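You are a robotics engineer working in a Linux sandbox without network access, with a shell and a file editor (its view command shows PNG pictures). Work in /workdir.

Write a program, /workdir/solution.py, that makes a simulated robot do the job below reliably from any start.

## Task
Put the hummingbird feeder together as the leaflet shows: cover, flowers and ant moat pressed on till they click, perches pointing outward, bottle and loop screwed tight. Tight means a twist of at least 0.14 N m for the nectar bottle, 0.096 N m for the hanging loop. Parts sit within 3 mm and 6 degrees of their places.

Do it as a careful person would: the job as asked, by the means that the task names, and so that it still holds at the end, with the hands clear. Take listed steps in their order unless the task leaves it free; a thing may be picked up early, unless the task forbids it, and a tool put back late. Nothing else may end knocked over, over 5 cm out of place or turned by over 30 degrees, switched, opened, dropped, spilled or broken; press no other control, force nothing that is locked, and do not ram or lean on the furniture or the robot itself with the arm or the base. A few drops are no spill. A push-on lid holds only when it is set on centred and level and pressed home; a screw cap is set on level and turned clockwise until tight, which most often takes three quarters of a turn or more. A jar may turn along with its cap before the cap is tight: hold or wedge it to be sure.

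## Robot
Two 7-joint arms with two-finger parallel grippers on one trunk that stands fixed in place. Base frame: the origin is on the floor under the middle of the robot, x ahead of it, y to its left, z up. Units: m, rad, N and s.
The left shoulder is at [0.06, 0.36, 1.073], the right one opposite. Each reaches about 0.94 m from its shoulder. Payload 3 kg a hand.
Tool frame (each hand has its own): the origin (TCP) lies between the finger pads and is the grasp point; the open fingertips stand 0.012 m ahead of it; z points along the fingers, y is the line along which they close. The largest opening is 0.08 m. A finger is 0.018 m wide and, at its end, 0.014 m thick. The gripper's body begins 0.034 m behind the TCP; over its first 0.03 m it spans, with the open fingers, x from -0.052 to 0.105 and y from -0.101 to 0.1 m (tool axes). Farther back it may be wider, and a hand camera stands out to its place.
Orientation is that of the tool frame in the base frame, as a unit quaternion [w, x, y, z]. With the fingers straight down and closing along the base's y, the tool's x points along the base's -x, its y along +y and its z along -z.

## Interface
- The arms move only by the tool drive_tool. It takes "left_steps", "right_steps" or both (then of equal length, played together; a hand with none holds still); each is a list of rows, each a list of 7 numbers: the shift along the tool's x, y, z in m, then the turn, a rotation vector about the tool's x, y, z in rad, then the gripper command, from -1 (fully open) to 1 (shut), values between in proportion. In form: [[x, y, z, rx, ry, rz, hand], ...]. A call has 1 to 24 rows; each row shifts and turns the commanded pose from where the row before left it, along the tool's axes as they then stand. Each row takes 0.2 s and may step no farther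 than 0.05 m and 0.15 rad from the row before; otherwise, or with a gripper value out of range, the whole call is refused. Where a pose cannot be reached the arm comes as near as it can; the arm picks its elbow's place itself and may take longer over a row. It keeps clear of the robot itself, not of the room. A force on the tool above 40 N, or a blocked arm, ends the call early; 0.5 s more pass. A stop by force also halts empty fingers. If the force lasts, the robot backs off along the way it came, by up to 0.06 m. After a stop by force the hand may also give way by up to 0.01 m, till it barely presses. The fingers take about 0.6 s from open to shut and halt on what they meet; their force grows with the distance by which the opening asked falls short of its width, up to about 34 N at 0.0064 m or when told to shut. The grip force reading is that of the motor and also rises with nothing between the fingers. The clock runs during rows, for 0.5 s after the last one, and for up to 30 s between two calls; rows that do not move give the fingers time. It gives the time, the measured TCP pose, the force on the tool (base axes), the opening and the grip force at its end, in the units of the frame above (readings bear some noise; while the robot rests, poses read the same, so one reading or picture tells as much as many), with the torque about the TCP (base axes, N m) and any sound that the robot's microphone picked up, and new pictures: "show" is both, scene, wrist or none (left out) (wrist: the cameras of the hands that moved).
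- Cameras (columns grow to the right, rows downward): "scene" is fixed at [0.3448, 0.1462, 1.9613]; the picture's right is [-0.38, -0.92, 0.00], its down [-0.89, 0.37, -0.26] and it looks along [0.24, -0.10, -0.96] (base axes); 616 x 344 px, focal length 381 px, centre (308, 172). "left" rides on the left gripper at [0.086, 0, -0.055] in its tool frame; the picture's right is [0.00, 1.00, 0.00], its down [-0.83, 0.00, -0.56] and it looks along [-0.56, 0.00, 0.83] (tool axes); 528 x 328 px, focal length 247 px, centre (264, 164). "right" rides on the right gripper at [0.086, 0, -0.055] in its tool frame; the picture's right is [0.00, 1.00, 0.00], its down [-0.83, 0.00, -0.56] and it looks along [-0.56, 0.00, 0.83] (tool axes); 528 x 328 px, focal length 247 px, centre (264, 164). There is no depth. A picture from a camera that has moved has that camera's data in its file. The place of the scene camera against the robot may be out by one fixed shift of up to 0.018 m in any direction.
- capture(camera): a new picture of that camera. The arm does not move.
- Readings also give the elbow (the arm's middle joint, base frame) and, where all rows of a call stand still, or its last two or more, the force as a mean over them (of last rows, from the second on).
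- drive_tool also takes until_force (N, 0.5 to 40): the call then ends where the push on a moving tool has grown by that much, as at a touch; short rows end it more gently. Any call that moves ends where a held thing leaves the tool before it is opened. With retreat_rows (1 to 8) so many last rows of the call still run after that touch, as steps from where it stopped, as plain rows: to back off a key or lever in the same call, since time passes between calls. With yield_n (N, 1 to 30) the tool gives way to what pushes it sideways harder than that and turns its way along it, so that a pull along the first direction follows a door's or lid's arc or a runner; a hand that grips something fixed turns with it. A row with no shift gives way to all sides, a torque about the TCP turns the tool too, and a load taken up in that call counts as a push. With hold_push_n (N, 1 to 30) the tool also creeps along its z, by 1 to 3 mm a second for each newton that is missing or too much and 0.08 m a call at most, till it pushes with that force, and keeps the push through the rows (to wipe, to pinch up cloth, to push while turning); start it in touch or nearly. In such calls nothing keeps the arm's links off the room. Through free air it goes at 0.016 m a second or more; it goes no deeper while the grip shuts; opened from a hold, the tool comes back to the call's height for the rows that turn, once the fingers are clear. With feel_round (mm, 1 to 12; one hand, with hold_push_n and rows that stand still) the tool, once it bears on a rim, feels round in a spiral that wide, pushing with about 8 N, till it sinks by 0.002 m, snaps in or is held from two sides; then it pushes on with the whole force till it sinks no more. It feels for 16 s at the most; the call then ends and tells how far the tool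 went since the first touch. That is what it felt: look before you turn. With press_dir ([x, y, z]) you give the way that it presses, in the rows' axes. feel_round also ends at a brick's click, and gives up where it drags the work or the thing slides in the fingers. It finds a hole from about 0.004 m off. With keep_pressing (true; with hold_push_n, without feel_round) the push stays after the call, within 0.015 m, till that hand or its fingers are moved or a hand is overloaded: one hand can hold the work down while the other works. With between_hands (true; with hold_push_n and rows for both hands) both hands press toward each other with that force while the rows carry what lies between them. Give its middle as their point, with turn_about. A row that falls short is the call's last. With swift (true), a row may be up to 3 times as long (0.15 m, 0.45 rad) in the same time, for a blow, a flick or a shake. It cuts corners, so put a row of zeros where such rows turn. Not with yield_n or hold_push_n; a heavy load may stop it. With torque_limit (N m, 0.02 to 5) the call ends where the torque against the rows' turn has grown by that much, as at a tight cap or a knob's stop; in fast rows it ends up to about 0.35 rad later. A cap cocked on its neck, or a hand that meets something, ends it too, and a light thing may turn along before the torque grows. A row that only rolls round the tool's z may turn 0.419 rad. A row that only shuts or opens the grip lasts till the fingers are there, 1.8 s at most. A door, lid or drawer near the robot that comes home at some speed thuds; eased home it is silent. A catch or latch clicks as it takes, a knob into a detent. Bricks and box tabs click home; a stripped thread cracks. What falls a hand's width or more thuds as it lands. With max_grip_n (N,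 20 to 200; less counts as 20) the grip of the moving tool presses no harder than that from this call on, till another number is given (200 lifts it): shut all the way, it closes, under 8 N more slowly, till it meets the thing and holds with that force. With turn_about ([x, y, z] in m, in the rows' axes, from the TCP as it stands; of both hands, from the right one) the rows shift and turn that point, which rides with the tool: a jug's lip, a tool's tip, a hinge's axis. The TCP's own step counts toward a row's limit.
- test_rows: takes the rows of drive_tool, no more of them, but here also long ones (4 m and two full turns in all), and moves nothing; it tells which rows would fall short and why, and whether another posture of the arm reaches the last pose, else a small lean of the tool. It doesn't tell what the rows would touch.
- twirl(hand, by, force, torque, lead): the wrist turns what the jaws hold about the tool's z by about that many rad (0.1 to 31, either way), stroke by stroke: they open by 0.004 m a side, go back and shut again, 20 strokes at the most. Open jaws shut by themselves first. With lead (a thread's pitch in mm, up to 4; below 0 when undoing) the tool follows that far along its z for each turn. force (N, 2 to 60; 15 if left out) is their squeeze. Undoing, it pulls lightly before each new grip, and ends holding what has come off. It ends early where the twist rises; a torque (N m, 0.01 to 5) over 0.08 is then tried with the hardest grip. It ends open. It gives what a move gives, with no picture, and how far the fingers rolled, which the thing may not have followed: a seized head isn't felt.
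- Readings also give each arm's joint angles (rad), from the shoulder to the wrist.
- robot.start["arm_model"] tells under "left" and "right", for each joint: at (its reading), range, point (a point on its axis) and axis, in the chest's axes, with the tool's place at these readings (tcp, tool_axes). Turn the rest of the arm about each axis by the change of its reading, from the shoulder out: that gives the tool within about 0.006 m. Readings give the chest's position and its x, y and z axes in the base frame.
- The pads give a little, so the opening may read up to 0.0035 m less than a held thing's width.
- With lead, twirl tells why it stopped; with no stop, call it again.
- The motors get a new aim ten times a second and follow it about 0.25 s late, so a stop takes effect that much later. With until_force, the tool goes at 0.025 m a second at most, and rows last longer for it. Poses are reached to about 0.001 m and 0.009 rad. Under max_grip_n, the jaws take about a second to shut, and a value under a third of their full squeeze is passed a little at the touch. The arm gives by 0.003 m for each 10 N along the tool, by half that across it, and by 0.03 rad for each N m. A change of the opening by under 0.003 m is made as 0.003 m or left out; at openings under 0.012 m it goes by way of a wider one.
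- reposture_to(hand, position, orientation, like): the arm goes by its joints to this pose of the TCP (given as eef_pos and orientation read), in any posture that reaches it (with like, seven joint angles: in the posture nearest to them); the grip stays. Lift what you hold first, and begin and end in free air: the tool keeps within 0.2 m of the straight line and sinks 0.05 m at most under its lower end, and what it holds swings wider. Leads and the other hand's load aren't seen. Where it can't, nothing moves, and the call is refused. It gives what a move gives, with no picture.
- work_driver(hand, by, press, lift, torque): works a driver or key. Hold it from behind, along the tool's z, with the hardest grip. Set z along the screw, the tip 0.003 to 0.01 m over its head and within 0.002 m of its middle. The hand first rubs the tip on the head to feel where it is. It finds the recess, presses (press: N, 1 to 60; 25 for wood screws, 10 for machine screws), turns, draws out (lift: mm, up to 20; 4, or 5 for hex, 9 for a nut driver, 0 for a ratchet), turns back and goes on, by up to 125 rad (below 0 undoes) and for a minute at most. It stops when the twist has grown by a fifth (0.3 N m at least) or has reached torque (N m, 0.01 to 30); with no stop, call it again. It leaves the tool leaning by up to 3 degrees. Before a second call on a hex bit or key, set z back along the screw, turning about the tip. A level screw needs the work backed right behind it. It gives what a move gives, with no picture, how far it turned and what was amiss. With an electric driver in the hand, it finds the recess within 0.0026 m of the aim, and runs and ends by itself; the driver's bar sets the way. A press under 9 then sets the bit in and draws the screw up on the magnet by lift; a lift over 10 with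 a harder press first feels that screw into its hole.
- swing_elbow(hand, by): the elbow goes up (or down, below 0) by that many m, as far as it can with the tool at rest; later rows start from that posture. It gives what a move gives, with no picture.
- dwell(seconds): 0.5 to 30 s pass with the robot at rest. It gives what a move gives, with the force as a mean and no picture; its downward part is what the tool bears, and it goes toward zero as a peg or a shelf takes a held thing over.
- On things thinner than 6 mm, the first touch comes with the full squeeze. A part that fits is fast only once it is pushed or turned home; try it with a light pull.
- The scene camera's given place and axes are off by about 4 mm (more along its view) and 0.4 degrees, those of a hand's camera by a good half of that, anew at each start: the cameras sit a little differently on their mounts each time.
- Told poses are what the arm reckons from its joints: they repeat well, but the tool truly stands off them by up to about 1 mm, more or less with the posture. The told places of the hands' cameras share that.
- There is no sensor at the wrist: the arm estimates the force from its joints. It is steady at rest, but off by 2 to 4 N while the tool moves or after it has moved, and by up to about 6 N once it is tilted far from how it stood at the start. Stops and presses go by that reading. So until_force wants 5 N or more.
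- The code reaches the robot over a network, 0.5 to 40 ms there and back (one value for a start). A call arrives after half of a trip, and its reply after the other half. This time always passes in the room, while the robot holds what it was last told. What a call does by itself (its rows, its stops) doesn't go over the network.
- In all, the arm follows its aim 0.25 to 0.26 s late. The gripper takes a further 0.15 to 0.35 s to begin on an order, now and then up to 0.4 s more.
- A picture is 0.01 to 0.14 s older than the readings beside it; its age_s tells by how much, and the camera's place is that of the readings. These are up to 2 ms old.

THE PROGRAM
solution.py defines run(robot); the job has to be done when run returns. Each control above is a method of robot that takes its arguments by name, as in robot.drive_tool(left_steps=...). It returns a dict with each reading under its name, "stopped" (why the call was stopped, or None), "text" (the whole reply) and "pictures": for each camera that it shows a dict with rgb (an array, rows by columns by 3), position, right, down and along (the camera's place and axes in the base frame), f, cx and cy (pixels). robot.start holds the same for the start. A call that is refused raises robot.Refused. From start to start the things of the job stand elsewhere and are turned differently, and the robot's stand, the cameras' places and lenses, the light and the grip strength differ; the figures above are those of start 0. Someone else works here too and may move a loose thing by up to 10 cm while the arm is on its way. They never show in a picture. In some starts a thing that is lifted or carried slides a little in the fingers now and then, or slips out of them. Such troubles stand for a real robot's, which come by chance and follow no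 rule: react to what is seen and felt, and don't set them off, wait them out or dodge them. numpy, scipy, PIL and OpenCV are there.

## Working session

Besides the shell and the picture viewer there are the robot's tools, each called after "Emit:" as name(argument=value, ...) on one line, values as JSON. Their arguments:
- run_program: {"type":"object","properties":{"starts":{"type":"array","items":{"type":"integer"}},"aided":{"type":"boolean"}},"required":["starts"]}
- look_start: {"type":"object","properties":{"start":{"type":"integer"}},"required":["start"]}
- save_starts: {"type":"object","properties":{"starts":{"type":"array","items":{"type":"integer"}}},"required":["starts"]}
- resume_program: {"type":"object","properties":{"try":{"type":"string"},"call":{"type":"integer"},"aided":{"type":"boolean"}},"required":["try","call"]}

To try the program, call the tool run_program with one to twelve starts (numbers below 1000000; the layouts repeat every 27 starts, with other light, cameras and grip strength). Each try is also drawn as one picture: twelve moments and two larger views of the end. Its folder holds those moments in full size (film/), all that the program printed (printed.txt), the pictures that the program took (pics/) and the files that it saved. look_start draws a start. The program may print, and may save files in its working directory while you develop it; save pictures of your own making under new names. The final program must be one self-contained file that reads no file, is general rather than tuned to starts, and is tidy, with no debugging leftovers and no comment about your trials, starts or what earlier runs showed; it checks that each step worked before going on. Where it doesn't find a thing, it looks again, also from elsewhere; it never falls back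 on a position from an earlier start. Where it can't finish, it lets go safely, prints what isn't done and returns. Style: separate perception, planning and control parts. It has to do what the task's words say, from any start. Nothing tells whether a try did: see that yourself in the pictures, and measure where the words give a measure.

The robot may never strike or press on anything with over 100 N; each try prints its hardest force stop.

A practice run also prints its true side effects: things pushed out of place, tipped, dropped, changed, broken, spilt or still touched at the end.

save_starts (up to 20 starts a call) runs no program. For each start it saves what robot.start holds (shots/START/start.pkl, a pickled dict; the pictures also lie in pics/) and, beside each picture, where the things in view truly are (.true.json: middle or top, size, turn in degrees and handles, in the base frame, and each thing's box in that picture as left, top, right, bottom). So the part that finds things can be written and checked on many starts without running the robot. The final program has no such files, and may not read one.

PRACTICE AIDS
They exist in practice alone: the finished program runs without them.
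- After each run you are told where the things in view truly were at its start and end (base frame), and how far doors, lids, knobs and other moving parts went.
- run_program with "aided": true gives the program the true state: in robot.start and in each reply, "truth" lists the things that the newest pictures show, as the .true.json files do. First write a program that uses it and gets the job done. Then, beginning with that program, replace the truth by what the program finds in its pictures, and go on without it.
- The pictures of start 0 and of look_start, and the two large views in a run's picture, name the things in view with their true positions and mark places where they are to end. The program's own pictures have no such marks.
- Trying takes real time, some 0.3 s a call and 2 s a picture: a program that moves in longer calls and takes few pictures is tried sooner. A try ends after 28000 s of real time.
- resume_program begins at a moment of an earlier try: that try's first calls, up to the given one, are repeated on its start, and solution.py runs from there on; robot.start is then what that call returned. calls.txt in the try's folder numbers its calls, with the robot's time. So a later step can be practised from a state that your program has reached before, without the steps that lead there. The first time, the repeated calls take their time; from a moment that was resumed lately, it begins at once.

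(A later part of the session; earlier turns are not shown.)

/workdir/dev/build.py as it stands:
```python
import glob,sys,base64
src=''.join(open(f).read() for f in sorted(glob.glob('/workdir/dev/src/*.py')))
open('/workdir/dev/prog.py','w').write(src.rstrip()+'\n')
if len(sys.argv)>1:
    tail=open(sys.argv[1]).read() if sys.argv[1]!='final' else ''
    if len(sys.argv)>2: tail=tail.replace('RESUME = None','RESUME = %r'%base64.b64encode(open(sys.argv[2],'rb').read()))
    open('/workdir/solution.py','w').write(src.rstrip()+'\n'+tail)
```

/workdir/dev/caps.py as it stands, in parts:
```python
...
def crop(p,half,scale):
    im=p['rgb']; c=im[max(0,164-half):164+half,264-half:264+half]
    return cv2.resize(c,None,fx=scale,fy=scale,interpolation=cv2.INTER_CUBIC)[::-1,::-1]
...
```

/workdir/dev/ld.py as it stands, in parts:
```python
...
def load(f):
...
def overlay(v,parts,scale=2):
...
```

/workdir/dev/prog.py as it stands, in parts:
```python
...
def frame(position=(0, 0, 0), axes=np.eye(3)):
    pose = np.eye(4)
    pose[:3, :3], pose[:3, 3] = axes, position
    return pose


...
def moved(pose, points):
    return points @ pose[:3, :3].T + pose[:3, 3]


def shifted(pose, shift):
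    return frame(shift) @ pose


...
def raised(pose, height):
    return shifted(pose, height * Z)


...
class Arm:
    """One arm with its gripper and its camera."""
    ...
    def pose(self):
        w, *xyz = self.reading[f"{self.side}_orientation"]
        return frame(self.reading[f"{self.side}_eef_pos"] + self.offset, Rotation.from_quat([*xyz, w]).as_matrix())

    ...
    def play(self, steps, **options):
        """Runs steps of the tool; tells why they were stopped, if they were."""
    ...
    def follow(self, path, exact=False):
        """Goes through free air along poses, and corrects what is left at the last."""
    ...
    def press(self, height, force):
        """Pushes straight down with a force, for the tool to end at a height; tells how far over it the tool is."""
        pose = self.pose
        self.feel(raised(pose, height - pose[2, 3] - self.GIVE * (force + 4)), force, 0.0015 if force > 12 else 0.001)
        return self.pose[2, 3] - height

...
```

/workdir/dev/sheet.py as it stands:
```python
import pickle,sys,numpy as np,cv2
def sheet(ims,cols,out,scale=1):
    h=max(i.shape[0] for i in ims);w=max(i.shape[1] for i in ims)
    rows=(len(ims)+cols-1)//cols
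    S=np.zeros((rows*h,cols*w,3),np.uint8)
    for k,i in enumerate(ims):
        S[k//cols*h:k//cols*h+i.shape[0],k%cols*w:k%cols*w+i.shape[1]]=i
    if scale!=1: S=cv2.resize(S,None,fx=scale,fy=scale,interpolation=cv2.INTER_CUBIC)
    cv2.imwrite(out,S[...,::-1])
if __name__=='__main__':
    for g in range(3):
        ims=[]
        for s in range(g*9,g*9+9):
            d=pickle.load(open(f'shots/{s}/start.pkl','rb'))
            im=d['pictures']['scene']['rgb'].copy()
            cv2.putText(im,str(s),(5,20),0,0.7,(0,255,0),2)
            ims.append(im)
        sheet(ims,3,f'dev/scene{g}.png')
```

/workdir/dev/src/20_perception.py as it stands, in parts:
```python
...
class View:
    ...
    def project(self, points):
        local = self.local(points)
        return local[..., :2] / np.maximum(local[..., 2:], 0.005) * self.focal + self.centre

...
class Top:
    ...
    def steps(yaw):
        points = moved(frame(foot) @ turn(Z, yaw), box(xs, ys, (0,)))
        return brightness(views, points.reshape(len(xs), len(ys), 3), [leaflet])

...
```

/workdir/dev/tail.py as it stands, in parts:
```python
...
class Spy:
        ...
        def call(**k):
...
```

```bash
cd /workdir/dev; cat > crop.py <<'E'
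from ld import *
# usage: crop.py run:call[:tag] ...   zoom on the part of each dump
ims=[]
for a in sys.argv[1:]:
    run,n,*tag=a.split(':'); f=sorted(glob.glob(f'/workdir/runs/{run}/d{int(n):04d}_{tag[0] if tag else "*"}.pkl'))[-1]
    o,t=load(f); v=o[1]; p=o[2]; px=v.project(moved(p.pose,p.kind.points)); c=(px.min(0)+px.max(0))/2; half=min(max(np.ptp(px,axis=0).max()*0.65,50),164)
    im=overlay(v,[p],3); lo=((c-half)*3).astype(int)
    ims.append(cv2.warpAffine(im,np.array([[1,0,-lo[0]],[0,1,-lo[1]]],np.float32)*(330/(6*half)),(330,330),flags=cv2.INTER_AREA) if half<70 else cv2.resize(cv2.warpAffine(cv2.dilate(im,np.ones((2,2))),np.array([[1,0,-lo[0]],[0,1,-lo[1]]],np.float32),(int(6*half),)*2),(330,330),interpolation=cv2.INTER_AREA))
sheet(ims,4,'/workdir/dev/a.png')
E
grep -h " held\|press" ../runs/026_start2/log.txt | head -8 | cut -c1-140; grep -h "\[1[89][0-9]\]\|\[2[0-4][0-9]\]" ../runs/026_start1/log.txt | cut -c1-250 | sed -n 6,12p; OMP_NUM_THREADS=1 python crop.py 026_start2:172:held 026_start2:180:held 026_start4:113:held 026_start3:272:held 026_start3:280:held 026_start4:346 026_start2:390 026_start4:370 026_start4:379:held 026_start4:395:held 026_start1:189 026_start1:128
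```

```text
[150]  held [-0.  -0.  -0.1] [ 0.  -0.1 -0. ] w 0.0136 err [-0.8 -0.2 -0.8] yaw -0.7 tilt 0/0 1.00/54
[155]   press 6 0.4 False
[156]   press 9 0.4 False
[172]  held [-1.2  0.  -2.3] [ 0.4 -1.4 -1.3] w 0.0136 err [-2.7  0.2  2.7] yaw 0.8 tilt 1/0 0.32/60 0.67/55
[177]   press 6 15.0 False
[178]   press 9 15.0 False
[180]  held [-0.5  0.  -1. ] [ 0.2 -3.7 -0.8] w 0.0136 err [-4.   0.7  3.5] yaw 1.7 tilt 4/1 0.00/36 0.51/37
[185]   press 6 16.0 False
[195]   ! carry_out the fingers missed the perch 
[195]   ! advance the fingers missed the perch 
[215]  stock top 0.886 per[0.69 0.16] per[0.65 0.34] per[0.57 0.11] cov[ 0.58 -0.35] flo[0.62 0.24] flo[0.69 0.29] flo[0.57 0.17] flo[0.53 0.26] bot[ 0.84 -0.38] moa[ 0.84 -0.24] loo[ 0.68 -0.39] 
[215] MOVE left perch seat cost 0.6 [0.694 0.159] -> [ 0.527 -0.067] pitch 0 t430
[218]  measure err [-0.6 -0.6  1.3] yaw -0.4 tilt 0/0 0.99/141
[228]  held [-0.1 -0.   0.1] [ 0.   0.2 -0. ] w 0.0138 err [-0.3  0.4  0.6] yaw 0.8 tilt 1/0 0.57/35
[228]  feeder base turn -0.0 [ 0.6016 -0.0701  0.886 ] err [-0.4 -0.1  0.9] yaw -0.5 tilt 0/0 0.87/207
```

View /workdir/dev/a.png

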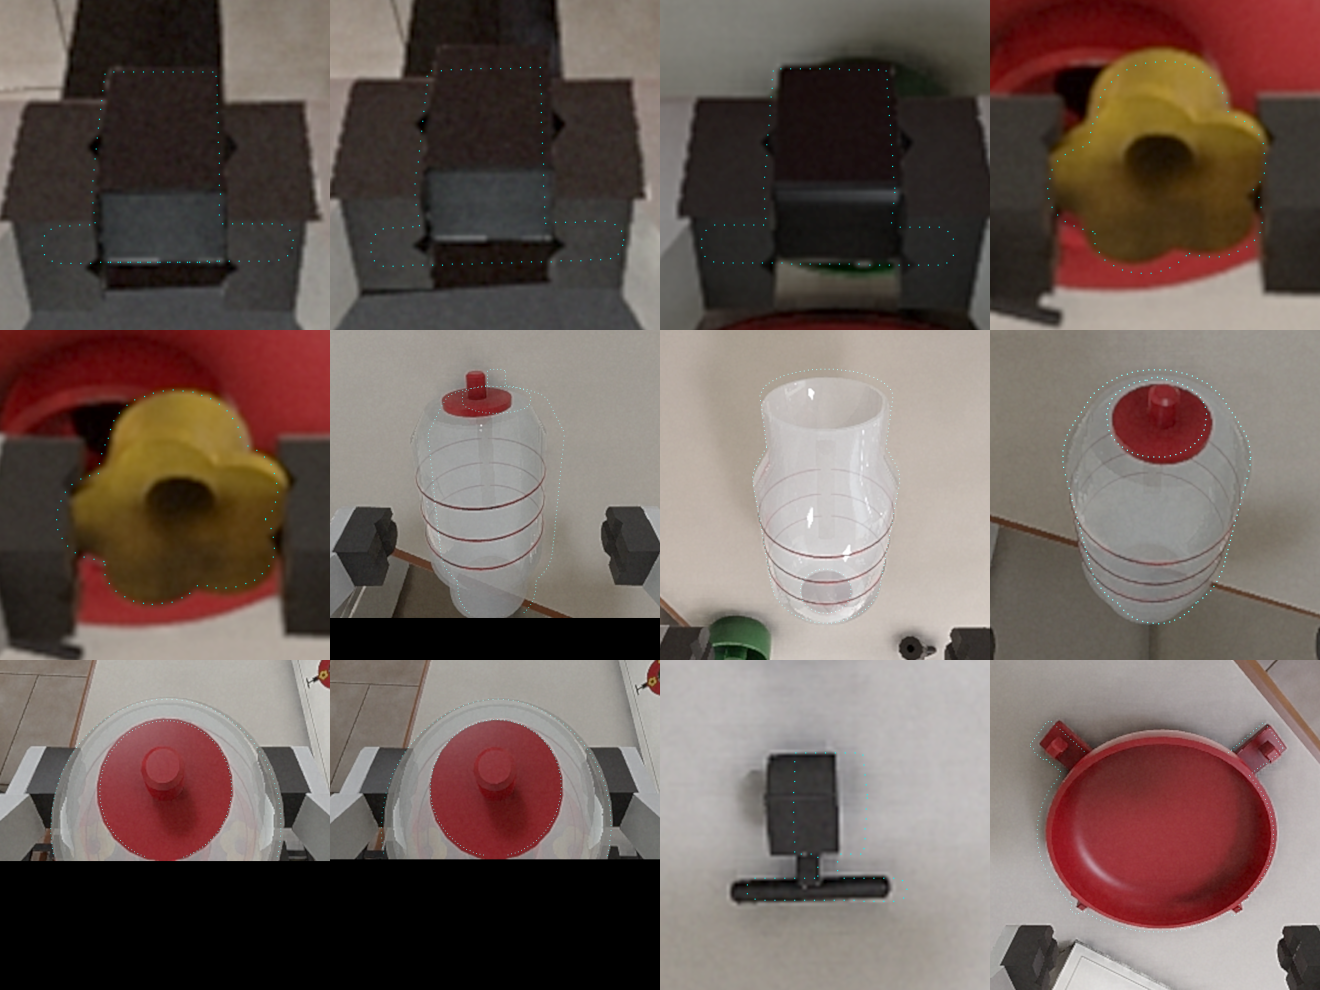

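```bash
cd /workdir/dev; cat > x1.py <<'E'


import time
def run(robot):
    side = 'left' if robot.start['left_gripper_force'] > 10 else 'right'
    arm = Arm(robot, side); arm.opening = 0
    def truth():
        T = robot.capture(camera='scene')['truth']
        return [(t['name'].split()[-1], t['centre'], t['tilt']) for t in T if t['name'].split()[-1] in ('bottle', 'cover')]
    def feel(tag, R=3, F=10):
        p0, c0 = arm.pose, arm.reading['clock']
        arm.play([Arm.STILL] * 2, hold_push_n=F, feel_round=R, press_dir=[float(v) for v in -arm.pose[2, :3]])
        extra = [l for l in arm.reading['text'].split('\n') if not l.startswith(('clock', 'left_', 'right_', 'chest', 'left joints', 'right joints'))]
        print(tag, ((arm.pose - p0)[:3, 3] * 1e3).round(1), 'F', arm.reading[side + '_wrist_force'], 'dt %.1f' % (arm.reading['clock'] - c0), [e[:230] for e in extra], truth())
    print(truth()); rim = arm.pose
    feel('first')
    hole = arm.pose
    arm.play(arm.steps([raised(hole, 0.02)])); print('after 20 mm lift', ((arm.pose - hole)[:3, 3] * 1e3).round(1))
    for off in ((1, 0), (0, 1), (-1, 0), (0, -1), (2, 0), (0, -2.5)):
        t = shifted(frame((*hole[:2, 3], rim[2, 3]), rim[:3, :3]), (off[0] / 1e3, off[1] / 1e3, 0))
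        arm.follow([raised(t, 0.006)], exact=True)
        h = arm.press(rim[2, 3] - 0.008, 6); print(off, 'press6 %.1f' % (h * 1e3))
        if h > 0.004: feel(off)
        if arm.pose[2, 3] < rim[2, 3] - 0.005: hole = arm.pose
        arm.play(arm.steps([raised(arm.pose, 0.02)]))
E
python build.py x1.py
```

```text
(no output)
```

Emit:
resume_program(try="026_start4", call=385, aided=true)

```text
start 4: the program ran to its end; ended at 593 s after 40 calls; force stops 0; side effects: feeder bottle is still touched; picture: runs/027_start4/film.png
truly, at the start (base frame, m): feeder base middle [0.947, -0.182, 0.898], turned -153.0 degrees; feeder perch middle [0.762, 0.234, 0.893], turned -46.0 degrees; feeder perch middle [0.766, 0.423, 0.893], turned 102.0 degrees; feeder perch middle [0.748, 0.356, 0.893], turned -11.0 degrees; feeder perch middle [0.659, 0.435, 0.893], turned -70.0 degrees; feeder cover middle [0.715, 0.07, 0.898], turned -64.0 degrees; feeder flower middle [0.645, 0.195, 0.892], turned 130.0 degrees; feeder flower middle [0.702, 0.187, 0.892], turned -121.0 degrees; feeder flower middle [0.671, 0.275, 0.892], turned 170.0 degrees; feeder flower middle [0.657, 0.321, 0.892], turned 88.0 degrees; nectar bottle middle [0.837, -0.369, 0.913], turned 170.0 degrees; ant moat middle [0.707, -0.133, 0.902], turned -5.0 degrees; hanging loop middle [0.798, -0.116, 0.893], turned -90.0 degrees; feeder leaflet middle [0.92, 0.26, 1.018], turned -90.0 degrees
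truly, at the end (base frame, m): feeder base middle [0.708, 0.014, 0.919], turned -179.0 degrees; feeder perch middle [0.792, 0.016, 0.922], turned 1.0 degrees; feeder perch middle [0.706, 0.099, 0.922], turned 91.0 degrees; feeder perch middle [0.709, -0.07, 0.919], turned -91.0 degrees; feeder perch middle [0.623, 0.013, 0.92], turned -179.0 degrees; feeder cover middle [0.707, 0.014, 0.941], turned -88.0 degrees; feeder flower middle [0.709, -0.032, 0.944], turned -124.0 degrees; feeder flower middle [0.705, 0.061, 0.945], turned -52.0 degrees; feeder flower middle [0.661, 0.012, 0.944], turned 89.0 degrees; feeder flower middle [0.754, 0.016, 0.945], turned 42.0 degrees; nectar bottle middle [0.707, 0.013, 1.005], turned -99.0 degrees; ant moat middle [0.707, -0.133, 0.902], turned -5.0 degrees; hanging loop middle [0.798, -0.116, 0.893], turned -90.0 degrees; feeder leaflet middle [0.92, 0.26, 1.018], turned -90.0 degrees; gift tag drawer middle [0.758, -0.193, 0.754], slid to 0.0 (shut 0.0, open 0.28); ribbon drawer middle [0.758, 0.253, 0.754], slid to 0.0 (shut 0.0, open 0.28)
truly, parts that move: ribbon drawer slides from 0 (shut) to 280 (open) mm: 0 at the start, 0 to 0 on the way, 0 at the end; gift tag drawer slides from 0 (shut) to 280 (open) mm: 0 at the start, 0 to 0 on the way, 0 at the end; streamer drawer slides from 0 (shut) to 280 (open) mm: 0 at the start, 0 to 0 on the way, 0 at the end; balloon drawer slides from 0 (shut) to 280 (open) mm: 0 at the start, 0 to 0 on the way, 0 at the end
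[('cover', [0.703, 0.015, 0.92], 0), ('bottle', [0.703, 0.015, 0.991], 2)]
first [-1.8  0.3 -8.1] F [-0.5, -0.8, -0.1] dt 5.3 ['the right tool went since the first touch: [-0.0017, 0.0004, -0.0079]', 'stopped in row 2 (right hand): it sank and bears again, or is held from two sides; the commanded pose is now the measured one'] [('cover', [0.701, 0.015, 0.92], 0), ('bottle', [0.701, 0.015, 0.984], 0)]
after 20 mm lift [-0.4  0.2 19.5]
(1, 0) press6 1.1
(0, 1) press6 0.6
(-1, 0) press6 1.0
(0, -1) press6 1.0
(2, 0) press6 1.1
(0, -2.5) press6 0.8
```

```bash
cd /workdir/dev; wc -l src/*.py; cat src/00_geometry.py src/10_parts.py
```

```text
  113 src/00_geometry.py
  144 src/10_parts.py
  667 src/20_perception.py
  452 src/30_planning.py
  108 src/40_control.py
  289 src/50_job.py
 1773 total
"""Puts the hummingbird feeder together in the order of its leaflet.

Perception  finds the top, the leaflet and the parts in the hand cameras' pictures.
Planning    chooses grasps, places and ways that the arms reach and that touch nothing else.
Control     moves the arms, picks, presses and screws, and checks every step.

Lengths are in metres and angles in degrees. A pose is a 4 x 4 matrix.
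"""
import itertools
import math
from collections import namedtuple
from functools import cache, cached_property

import cv2
import numpy as np
from scipy.spatial import KDTree
from scipy.spatial.transform import Rotation

# ======================================================================================
# Geometry
# ======================================================================================

X, Y, Z = np.eye(3)


def frame(position=(0, 0, 0), axes=np.eye(3)):
    pose = np.eye(4)
    pose[:3, :3], pose[:3, 3] = axes, position
    return pose


def rotation(vector):
    """The rotation matrix of a rotation vector given in rad."""
    return cv2.Rodrigues(np.asarray(vector, float))[0]


def rotation_vector(axes):
    return Rotation.from_matrix(axes).as_rotvec()


def turn(axis, angle):
    return frame(axes=rotation(axis * math.radians(angle)))


def inverse(pose):
    return np.linalg.inv(pose)


def moved(pose, points):
    return points @ pose[:3, :3].T + pose[:3, 3]


def shifted(pose, shift):
    return frame(shift) @ pose


def turned(pose, angle, centre=None):
    """The pose turned about the vertical through a centre, by default its own origin."""
    centre = pose[:3, 3] if centre is None else centre
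    return frame(centre) @ turn(Z, angle) @ frame(-centre) @ pose


def azimuth(vector):
    return math.degrees(math.atan2(vector[1], vector[0]))


def polar(radius, angle):
    return radius * np.array([math.cos(math.radians(angle)), math.sin(math.radians(angle)), 0])


def wrapped(angle, period=360):
    return (angle + period / 2) % period - period / 2


def unit(vector):
    return vector / max(np.linalg.norm(vector), 1e-12)


def angle_between(a, b):
    return math.degrees(math.acos(np.clip(unit(a) @ unit(b), -1, 1)))


def apart(a, b):
    """The horizontal distance between two points."""
    return math.hypot(a[0] - b[0], a[1] - b[1])


def within(pose, other, distance, angle):
    change = inverse(pose) @ other
    return np.linalg.norm(change[:3, 3]) < distance and np.linalg.norm(rotation_vector(change[:3, :3])) < math.radians(angle)


def box(xs, ys, zs):
    return np.array(list(itertools.product(xs, ys, zs)), float)


def lathe(profile, sides=48):
    """Points on the rings (radius, height) of a body of revolution."""
    a = np.arange(sides) * 2 * np.pi / sides
    return np.vstack([np.c_[r * np.cos(a), r * np.sin(a), np.full(sides, z)] for r, z in profile])


def capsule(a, b, radius):
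    k = np.arange(48) + 0.5
    z = 1 - k / 24
    ball = radius * np.c_[np.sqrt(1 - z * z) * np.cos(2.4 * k), np.sqrt(1 - z * z) * np.sin(2.4 * k), z]
    return np.vstack([ball + a, ball + b])


def around(points, count):
    return [moved(turn(Z, 360 * k / count), points) for k in range(count)]


# ======================================================================================
# The parts of the kit and the gripper
# ======================================================================================

# A convex piece. Only the outlines of sharp pieces are used to measure a pose.
Solid = namedtuple("Solid", "points colour sharp", defaults=[True])

TAB_RADIUS = 0.0738     # of the square pegs on the base's four tabs
PEG_RADIUS = 0.046      # of the four round pegs on the cover
PEG = lathe([(0.0035, 0.010), (0.0035, 0.017)], 24) + PEG_RADIUS * X
RING_HEIGHT = 0.0252    # of the middle of the loop's ring over the mouth of its nut
RING = [RING_HEIGHT * Z + 0.0115 * np.array([math.cos(a), 0, math.sin(a)]) for a in np.arange(17) * np.pi / 8]


class Kind:
    """A kind of part. Its origin is the middle of its underside as it sits in the feeder."""

    def __init__(self, name, count, colour, symmetry, solids, rest=np.eye(4)):
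        self.name, self.count, self.colour, self.solids = name, count, colour, solids
        self.symmetry = symmetry    # the turn after which it looks the same as it lies; 0 if round
        self.rest = rest            # its pose as it lies, from the point of the top under its middle
        self.points = np.vstack([solid.points for solid in solids])
        self.radius = np.linalg.norm(moved(rest, self.points)[:, :2], axis=1).max()

    @cached_property
    def cloud(self):
        """Points a few millimetres apart that fill the part."""
        random = np.random.default_rng(0)
        mixed = [self.points]
        for solid in self.solids:
            a, b = solid.points[random.integers(len(solid.points), size=(2, 3000))]
            mixed.append(a + (b - a) * random.random((3000, 1)))
        mixed = np.vstack(mixed)
        step = 0.003 if self.radius < 0.035 else 0.007
        return mixed[np.unique(np.round(mixed / step), axis=0, return_index=True)[1]]


BASE = Kind("base", 1, "red", 90, [
    Solid(lathe([(0.062, 0.025), (0.062, 0.0257)], 96), "red"),
    Solid(lathe([(0.056, 0.001), (0.0612, 0.010), (0.0615, 0.024)]), "red", False),
    *(Solid(tab, "red") for tab in around(box((0.05, 0.0812), (-0.0074, 0.0074), (0, 0.0059)), 4)),
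    *(Solid(peg, "red") for peg in around(box((-0.0028, 0.0028), (-0.0028, 0.0028), (0.006, 0.0169))
                                          + TAB_RADIUS * X, 4))])
PERCH = Kind("perch", 4, "black", 360, [
    Solid(box((-0.0067, 0.0067), (-0.0068, 0.0068), (0.0002, 0.0166)), "black"),
    Solid(box((0, 0.0265), (-0.0021, 0.0021), (0.0004, 0.0045)), "black"),
    Solid(capsule((0.0265, -0.0155, 0.0025), (0.0265, 0.0155, 0.0025), 0.0025), "black")])
COVER = Kind("cover", 1, "red", 0, [
    Solid(lathe([(0.0628, 0.007), (0.0628, 0.008)], 96), "red"),
    Solid(lathe([(0.058, 0.001), (0.061, 0.010)]), "red", False),
    Solid(lathe([(0.0245, 0.010), (0.0245, 0.027)]), "red", False),
    *(Solid(peg, "red", False) for peg in around(PEG, 4))])
FLOWER = Kind("flower", 4, "yellow", 72, [
    Solid(lathe([(0.0088, 0.0003), (0.0088, 0.0113)], 32), "yellow"),
    *(Solid(petal, "yellow") for petal in around(lathe([(0.006, 0.0123), (0.006, 0.0141)], 24) + 0.0076 * X, 5))])
BOTTLE = Kind("bottle", 1, "clear", 360, [
    Solid(lathe([(0.0212, 0), (0.0212, 0.0194)]), "clear"),
    Solid(lathe([(0.0212, 0.0194), (0.028, 0.0306), (0.028, 0.0932), (0.0209, 0.1059)]), "clear"),
    Solid(lathe([(0.0136, 0.1059), (0.0136, 0.1085)]), "red"),
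    Solid(lathe([(0.0035, 0.1085), (0.0035, 0.118)], 24), "red")],
    rest=frame((-0.059, 0, 0.0277)) @ turn(Y, 90))
MOAT = Kind("moat", 1, "green", 0, [
    Solid(lathe([(0.0216, 0), (0.024, 0.0043), (0.0249, 0.011), (0.0258, 0.0234)], 64), "green"),
    Solid(lathe([(0.003, 0.026), (0.003, 0.035)], 16), "metal", False)])
LOOP = Kind("loop", 1, "black", 360, [
    Solid(lathe([(0.0098, 0), (0.0098, 0.0113)], 24), "black"),
    *(Solid(capsule(a, b, 0.0026), "black") for a, b in zip(RING, RING[1:]))],
    rest=frame((-0.018, 0, 0.0133)) @ turn(Y, 106) @ turn(Z, 90))
KINDS = (BASE, PERCH, COVER, FLOWER, BOTTLE, MOAT, LOOP)

# How a part joins the one it sits on. Lead and rest are its heights over its seat when it first meets that
# part and when it has slid on; from there it is left, pressed till it clicks, or screwed by so many turns.
Joint = namedtuple("Joint", "onto lead rest clicks turns press", defaults=[False, 0, 0])
JOINTS = {PERCH: Joint(BASE, 0.0116, 0),
          COVER: Joint(BASE, 0.008, 0.002, clicks=True),
          FLOWER: Joint(COVER, 0.0075, 0.0015, clicks=True),
          BOTTLE: Joint(COVER, 0.0172, 0.008, turns=2, press=22),
          MOAT: Joint(BOTTLE, 0.0105, 0.0013, clicks=True),
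          LOOP: Joint(MOAT, 0.0085, 0.003, turns=3, press=16)}


def seats(kind):
    """The poses that a part may take in the frame of the part it sits on."""
    if kind is PERCH:
        return [turn(Z, angle) @ frame((TAB_RADIUS, 0, 0.006)) for angle in range(0, 360, 90)]
    if kind is COVER:       # a little anticlockwise, as it gives way when the bottle is tightened
        return [frame(0.022 * Z) @ turn(Z, angle + 1.5) for angle in range(0, 360, 90)]
    if kind is FLOWER:
        return [frame(polar(PEG_RADIUS, angle) + 0.0095 * Z) @ turn(Z, petal)
                for angle in range(0, 360, 90) for petal in range(0, 360, 72)]
    height = {BOTTLE: 0.010, MOAT: 0.1075, LOOP: 0.026}[kind]
    return [frame(height * Z) @ turn(Z, angle) for angle in range(0, 360, 15)]


class Part:
    def __init__(self, kind, pose):
        self.kind, self.pose = kind, pose

    @property
    def position(self):
        return self.pose[:3, 3]

    @property
    def middle(self):
        return moved(self.pose, self.kind.cloud.mean(axis=0))

    @property
    def footing(self):
        """For a part that lies on the top: the level frame under its middle."""
        return self.pose @ inverse(self.kind.rest)

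    def solids(self):
        return [solid._replace(points=moved(self.pose, solid.points)) for solid in self.kind.solids]


CAMERA = np.array([0.086, 0, -0.055])       # in the tool's frame
CAMERA_AIM = np.array([-0.562, 0, 0.827])
FULL_OPENING = 0.08


def finger_shapes(opening):
    """The fingers' pads and shanks as convex pieces in the tool's frame."""
    pad = box((-0.0095, 0.0095), (-0.0005, 0.0145), (-0.0065, 0.0125))
    shank = np.vstack([box((-0.01, 0.01), (0.007, 0.016), (-0.004,)),
                       box((-0.011, 0.011), (0.011, 0.028), (-0.02, -0.04))])
    return [(piece + opening / 2 * Y) * (1, side, 1) for piece in (pad, shank) for side in (-1, 1)]


def gripper_boxes(opening):
    """The gripper as boxes [box, axis, low or high] in the tool's frame; the first two are the pads."""
    half = opening / 2
    fingers = [((-0.009, 0.009), sorted((side * (half + inner), side * (half + outer))), span)
               for inner, outer, span in ((0, 0.014, (-0.006, 0.012)), (0.008, 0.026, (-0.034, -0.008)))
               for side in (-1, 1)]
    return np.array(fingers + [
        ((-0.021, 0.021), (-0.101, 0.101), (-0.066, -0.034)),       # body
        ((-0.032, 0.032), (-0.101, 0.101), (-0.107, -0.066)),
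        ((-0.052, -0.020), (-0.019, 0.019), (-0.078, -0.042)),      # box on its back
        ((0.073, 0.106), (-0.015, 0.015), (-0.078, -0.044)),        # camera
        ((0.030, 0.080), (-0.005, 0.005), (-0.097, -0.065)),        # camera's stalk
        ((-0.025, 0.025), (-0.090, 0.090), (-0.150, -0.107)),       # wrist
        ((-0.046, 0.046), (-0.046, 0.046), (-0.270, -0.107))])
```

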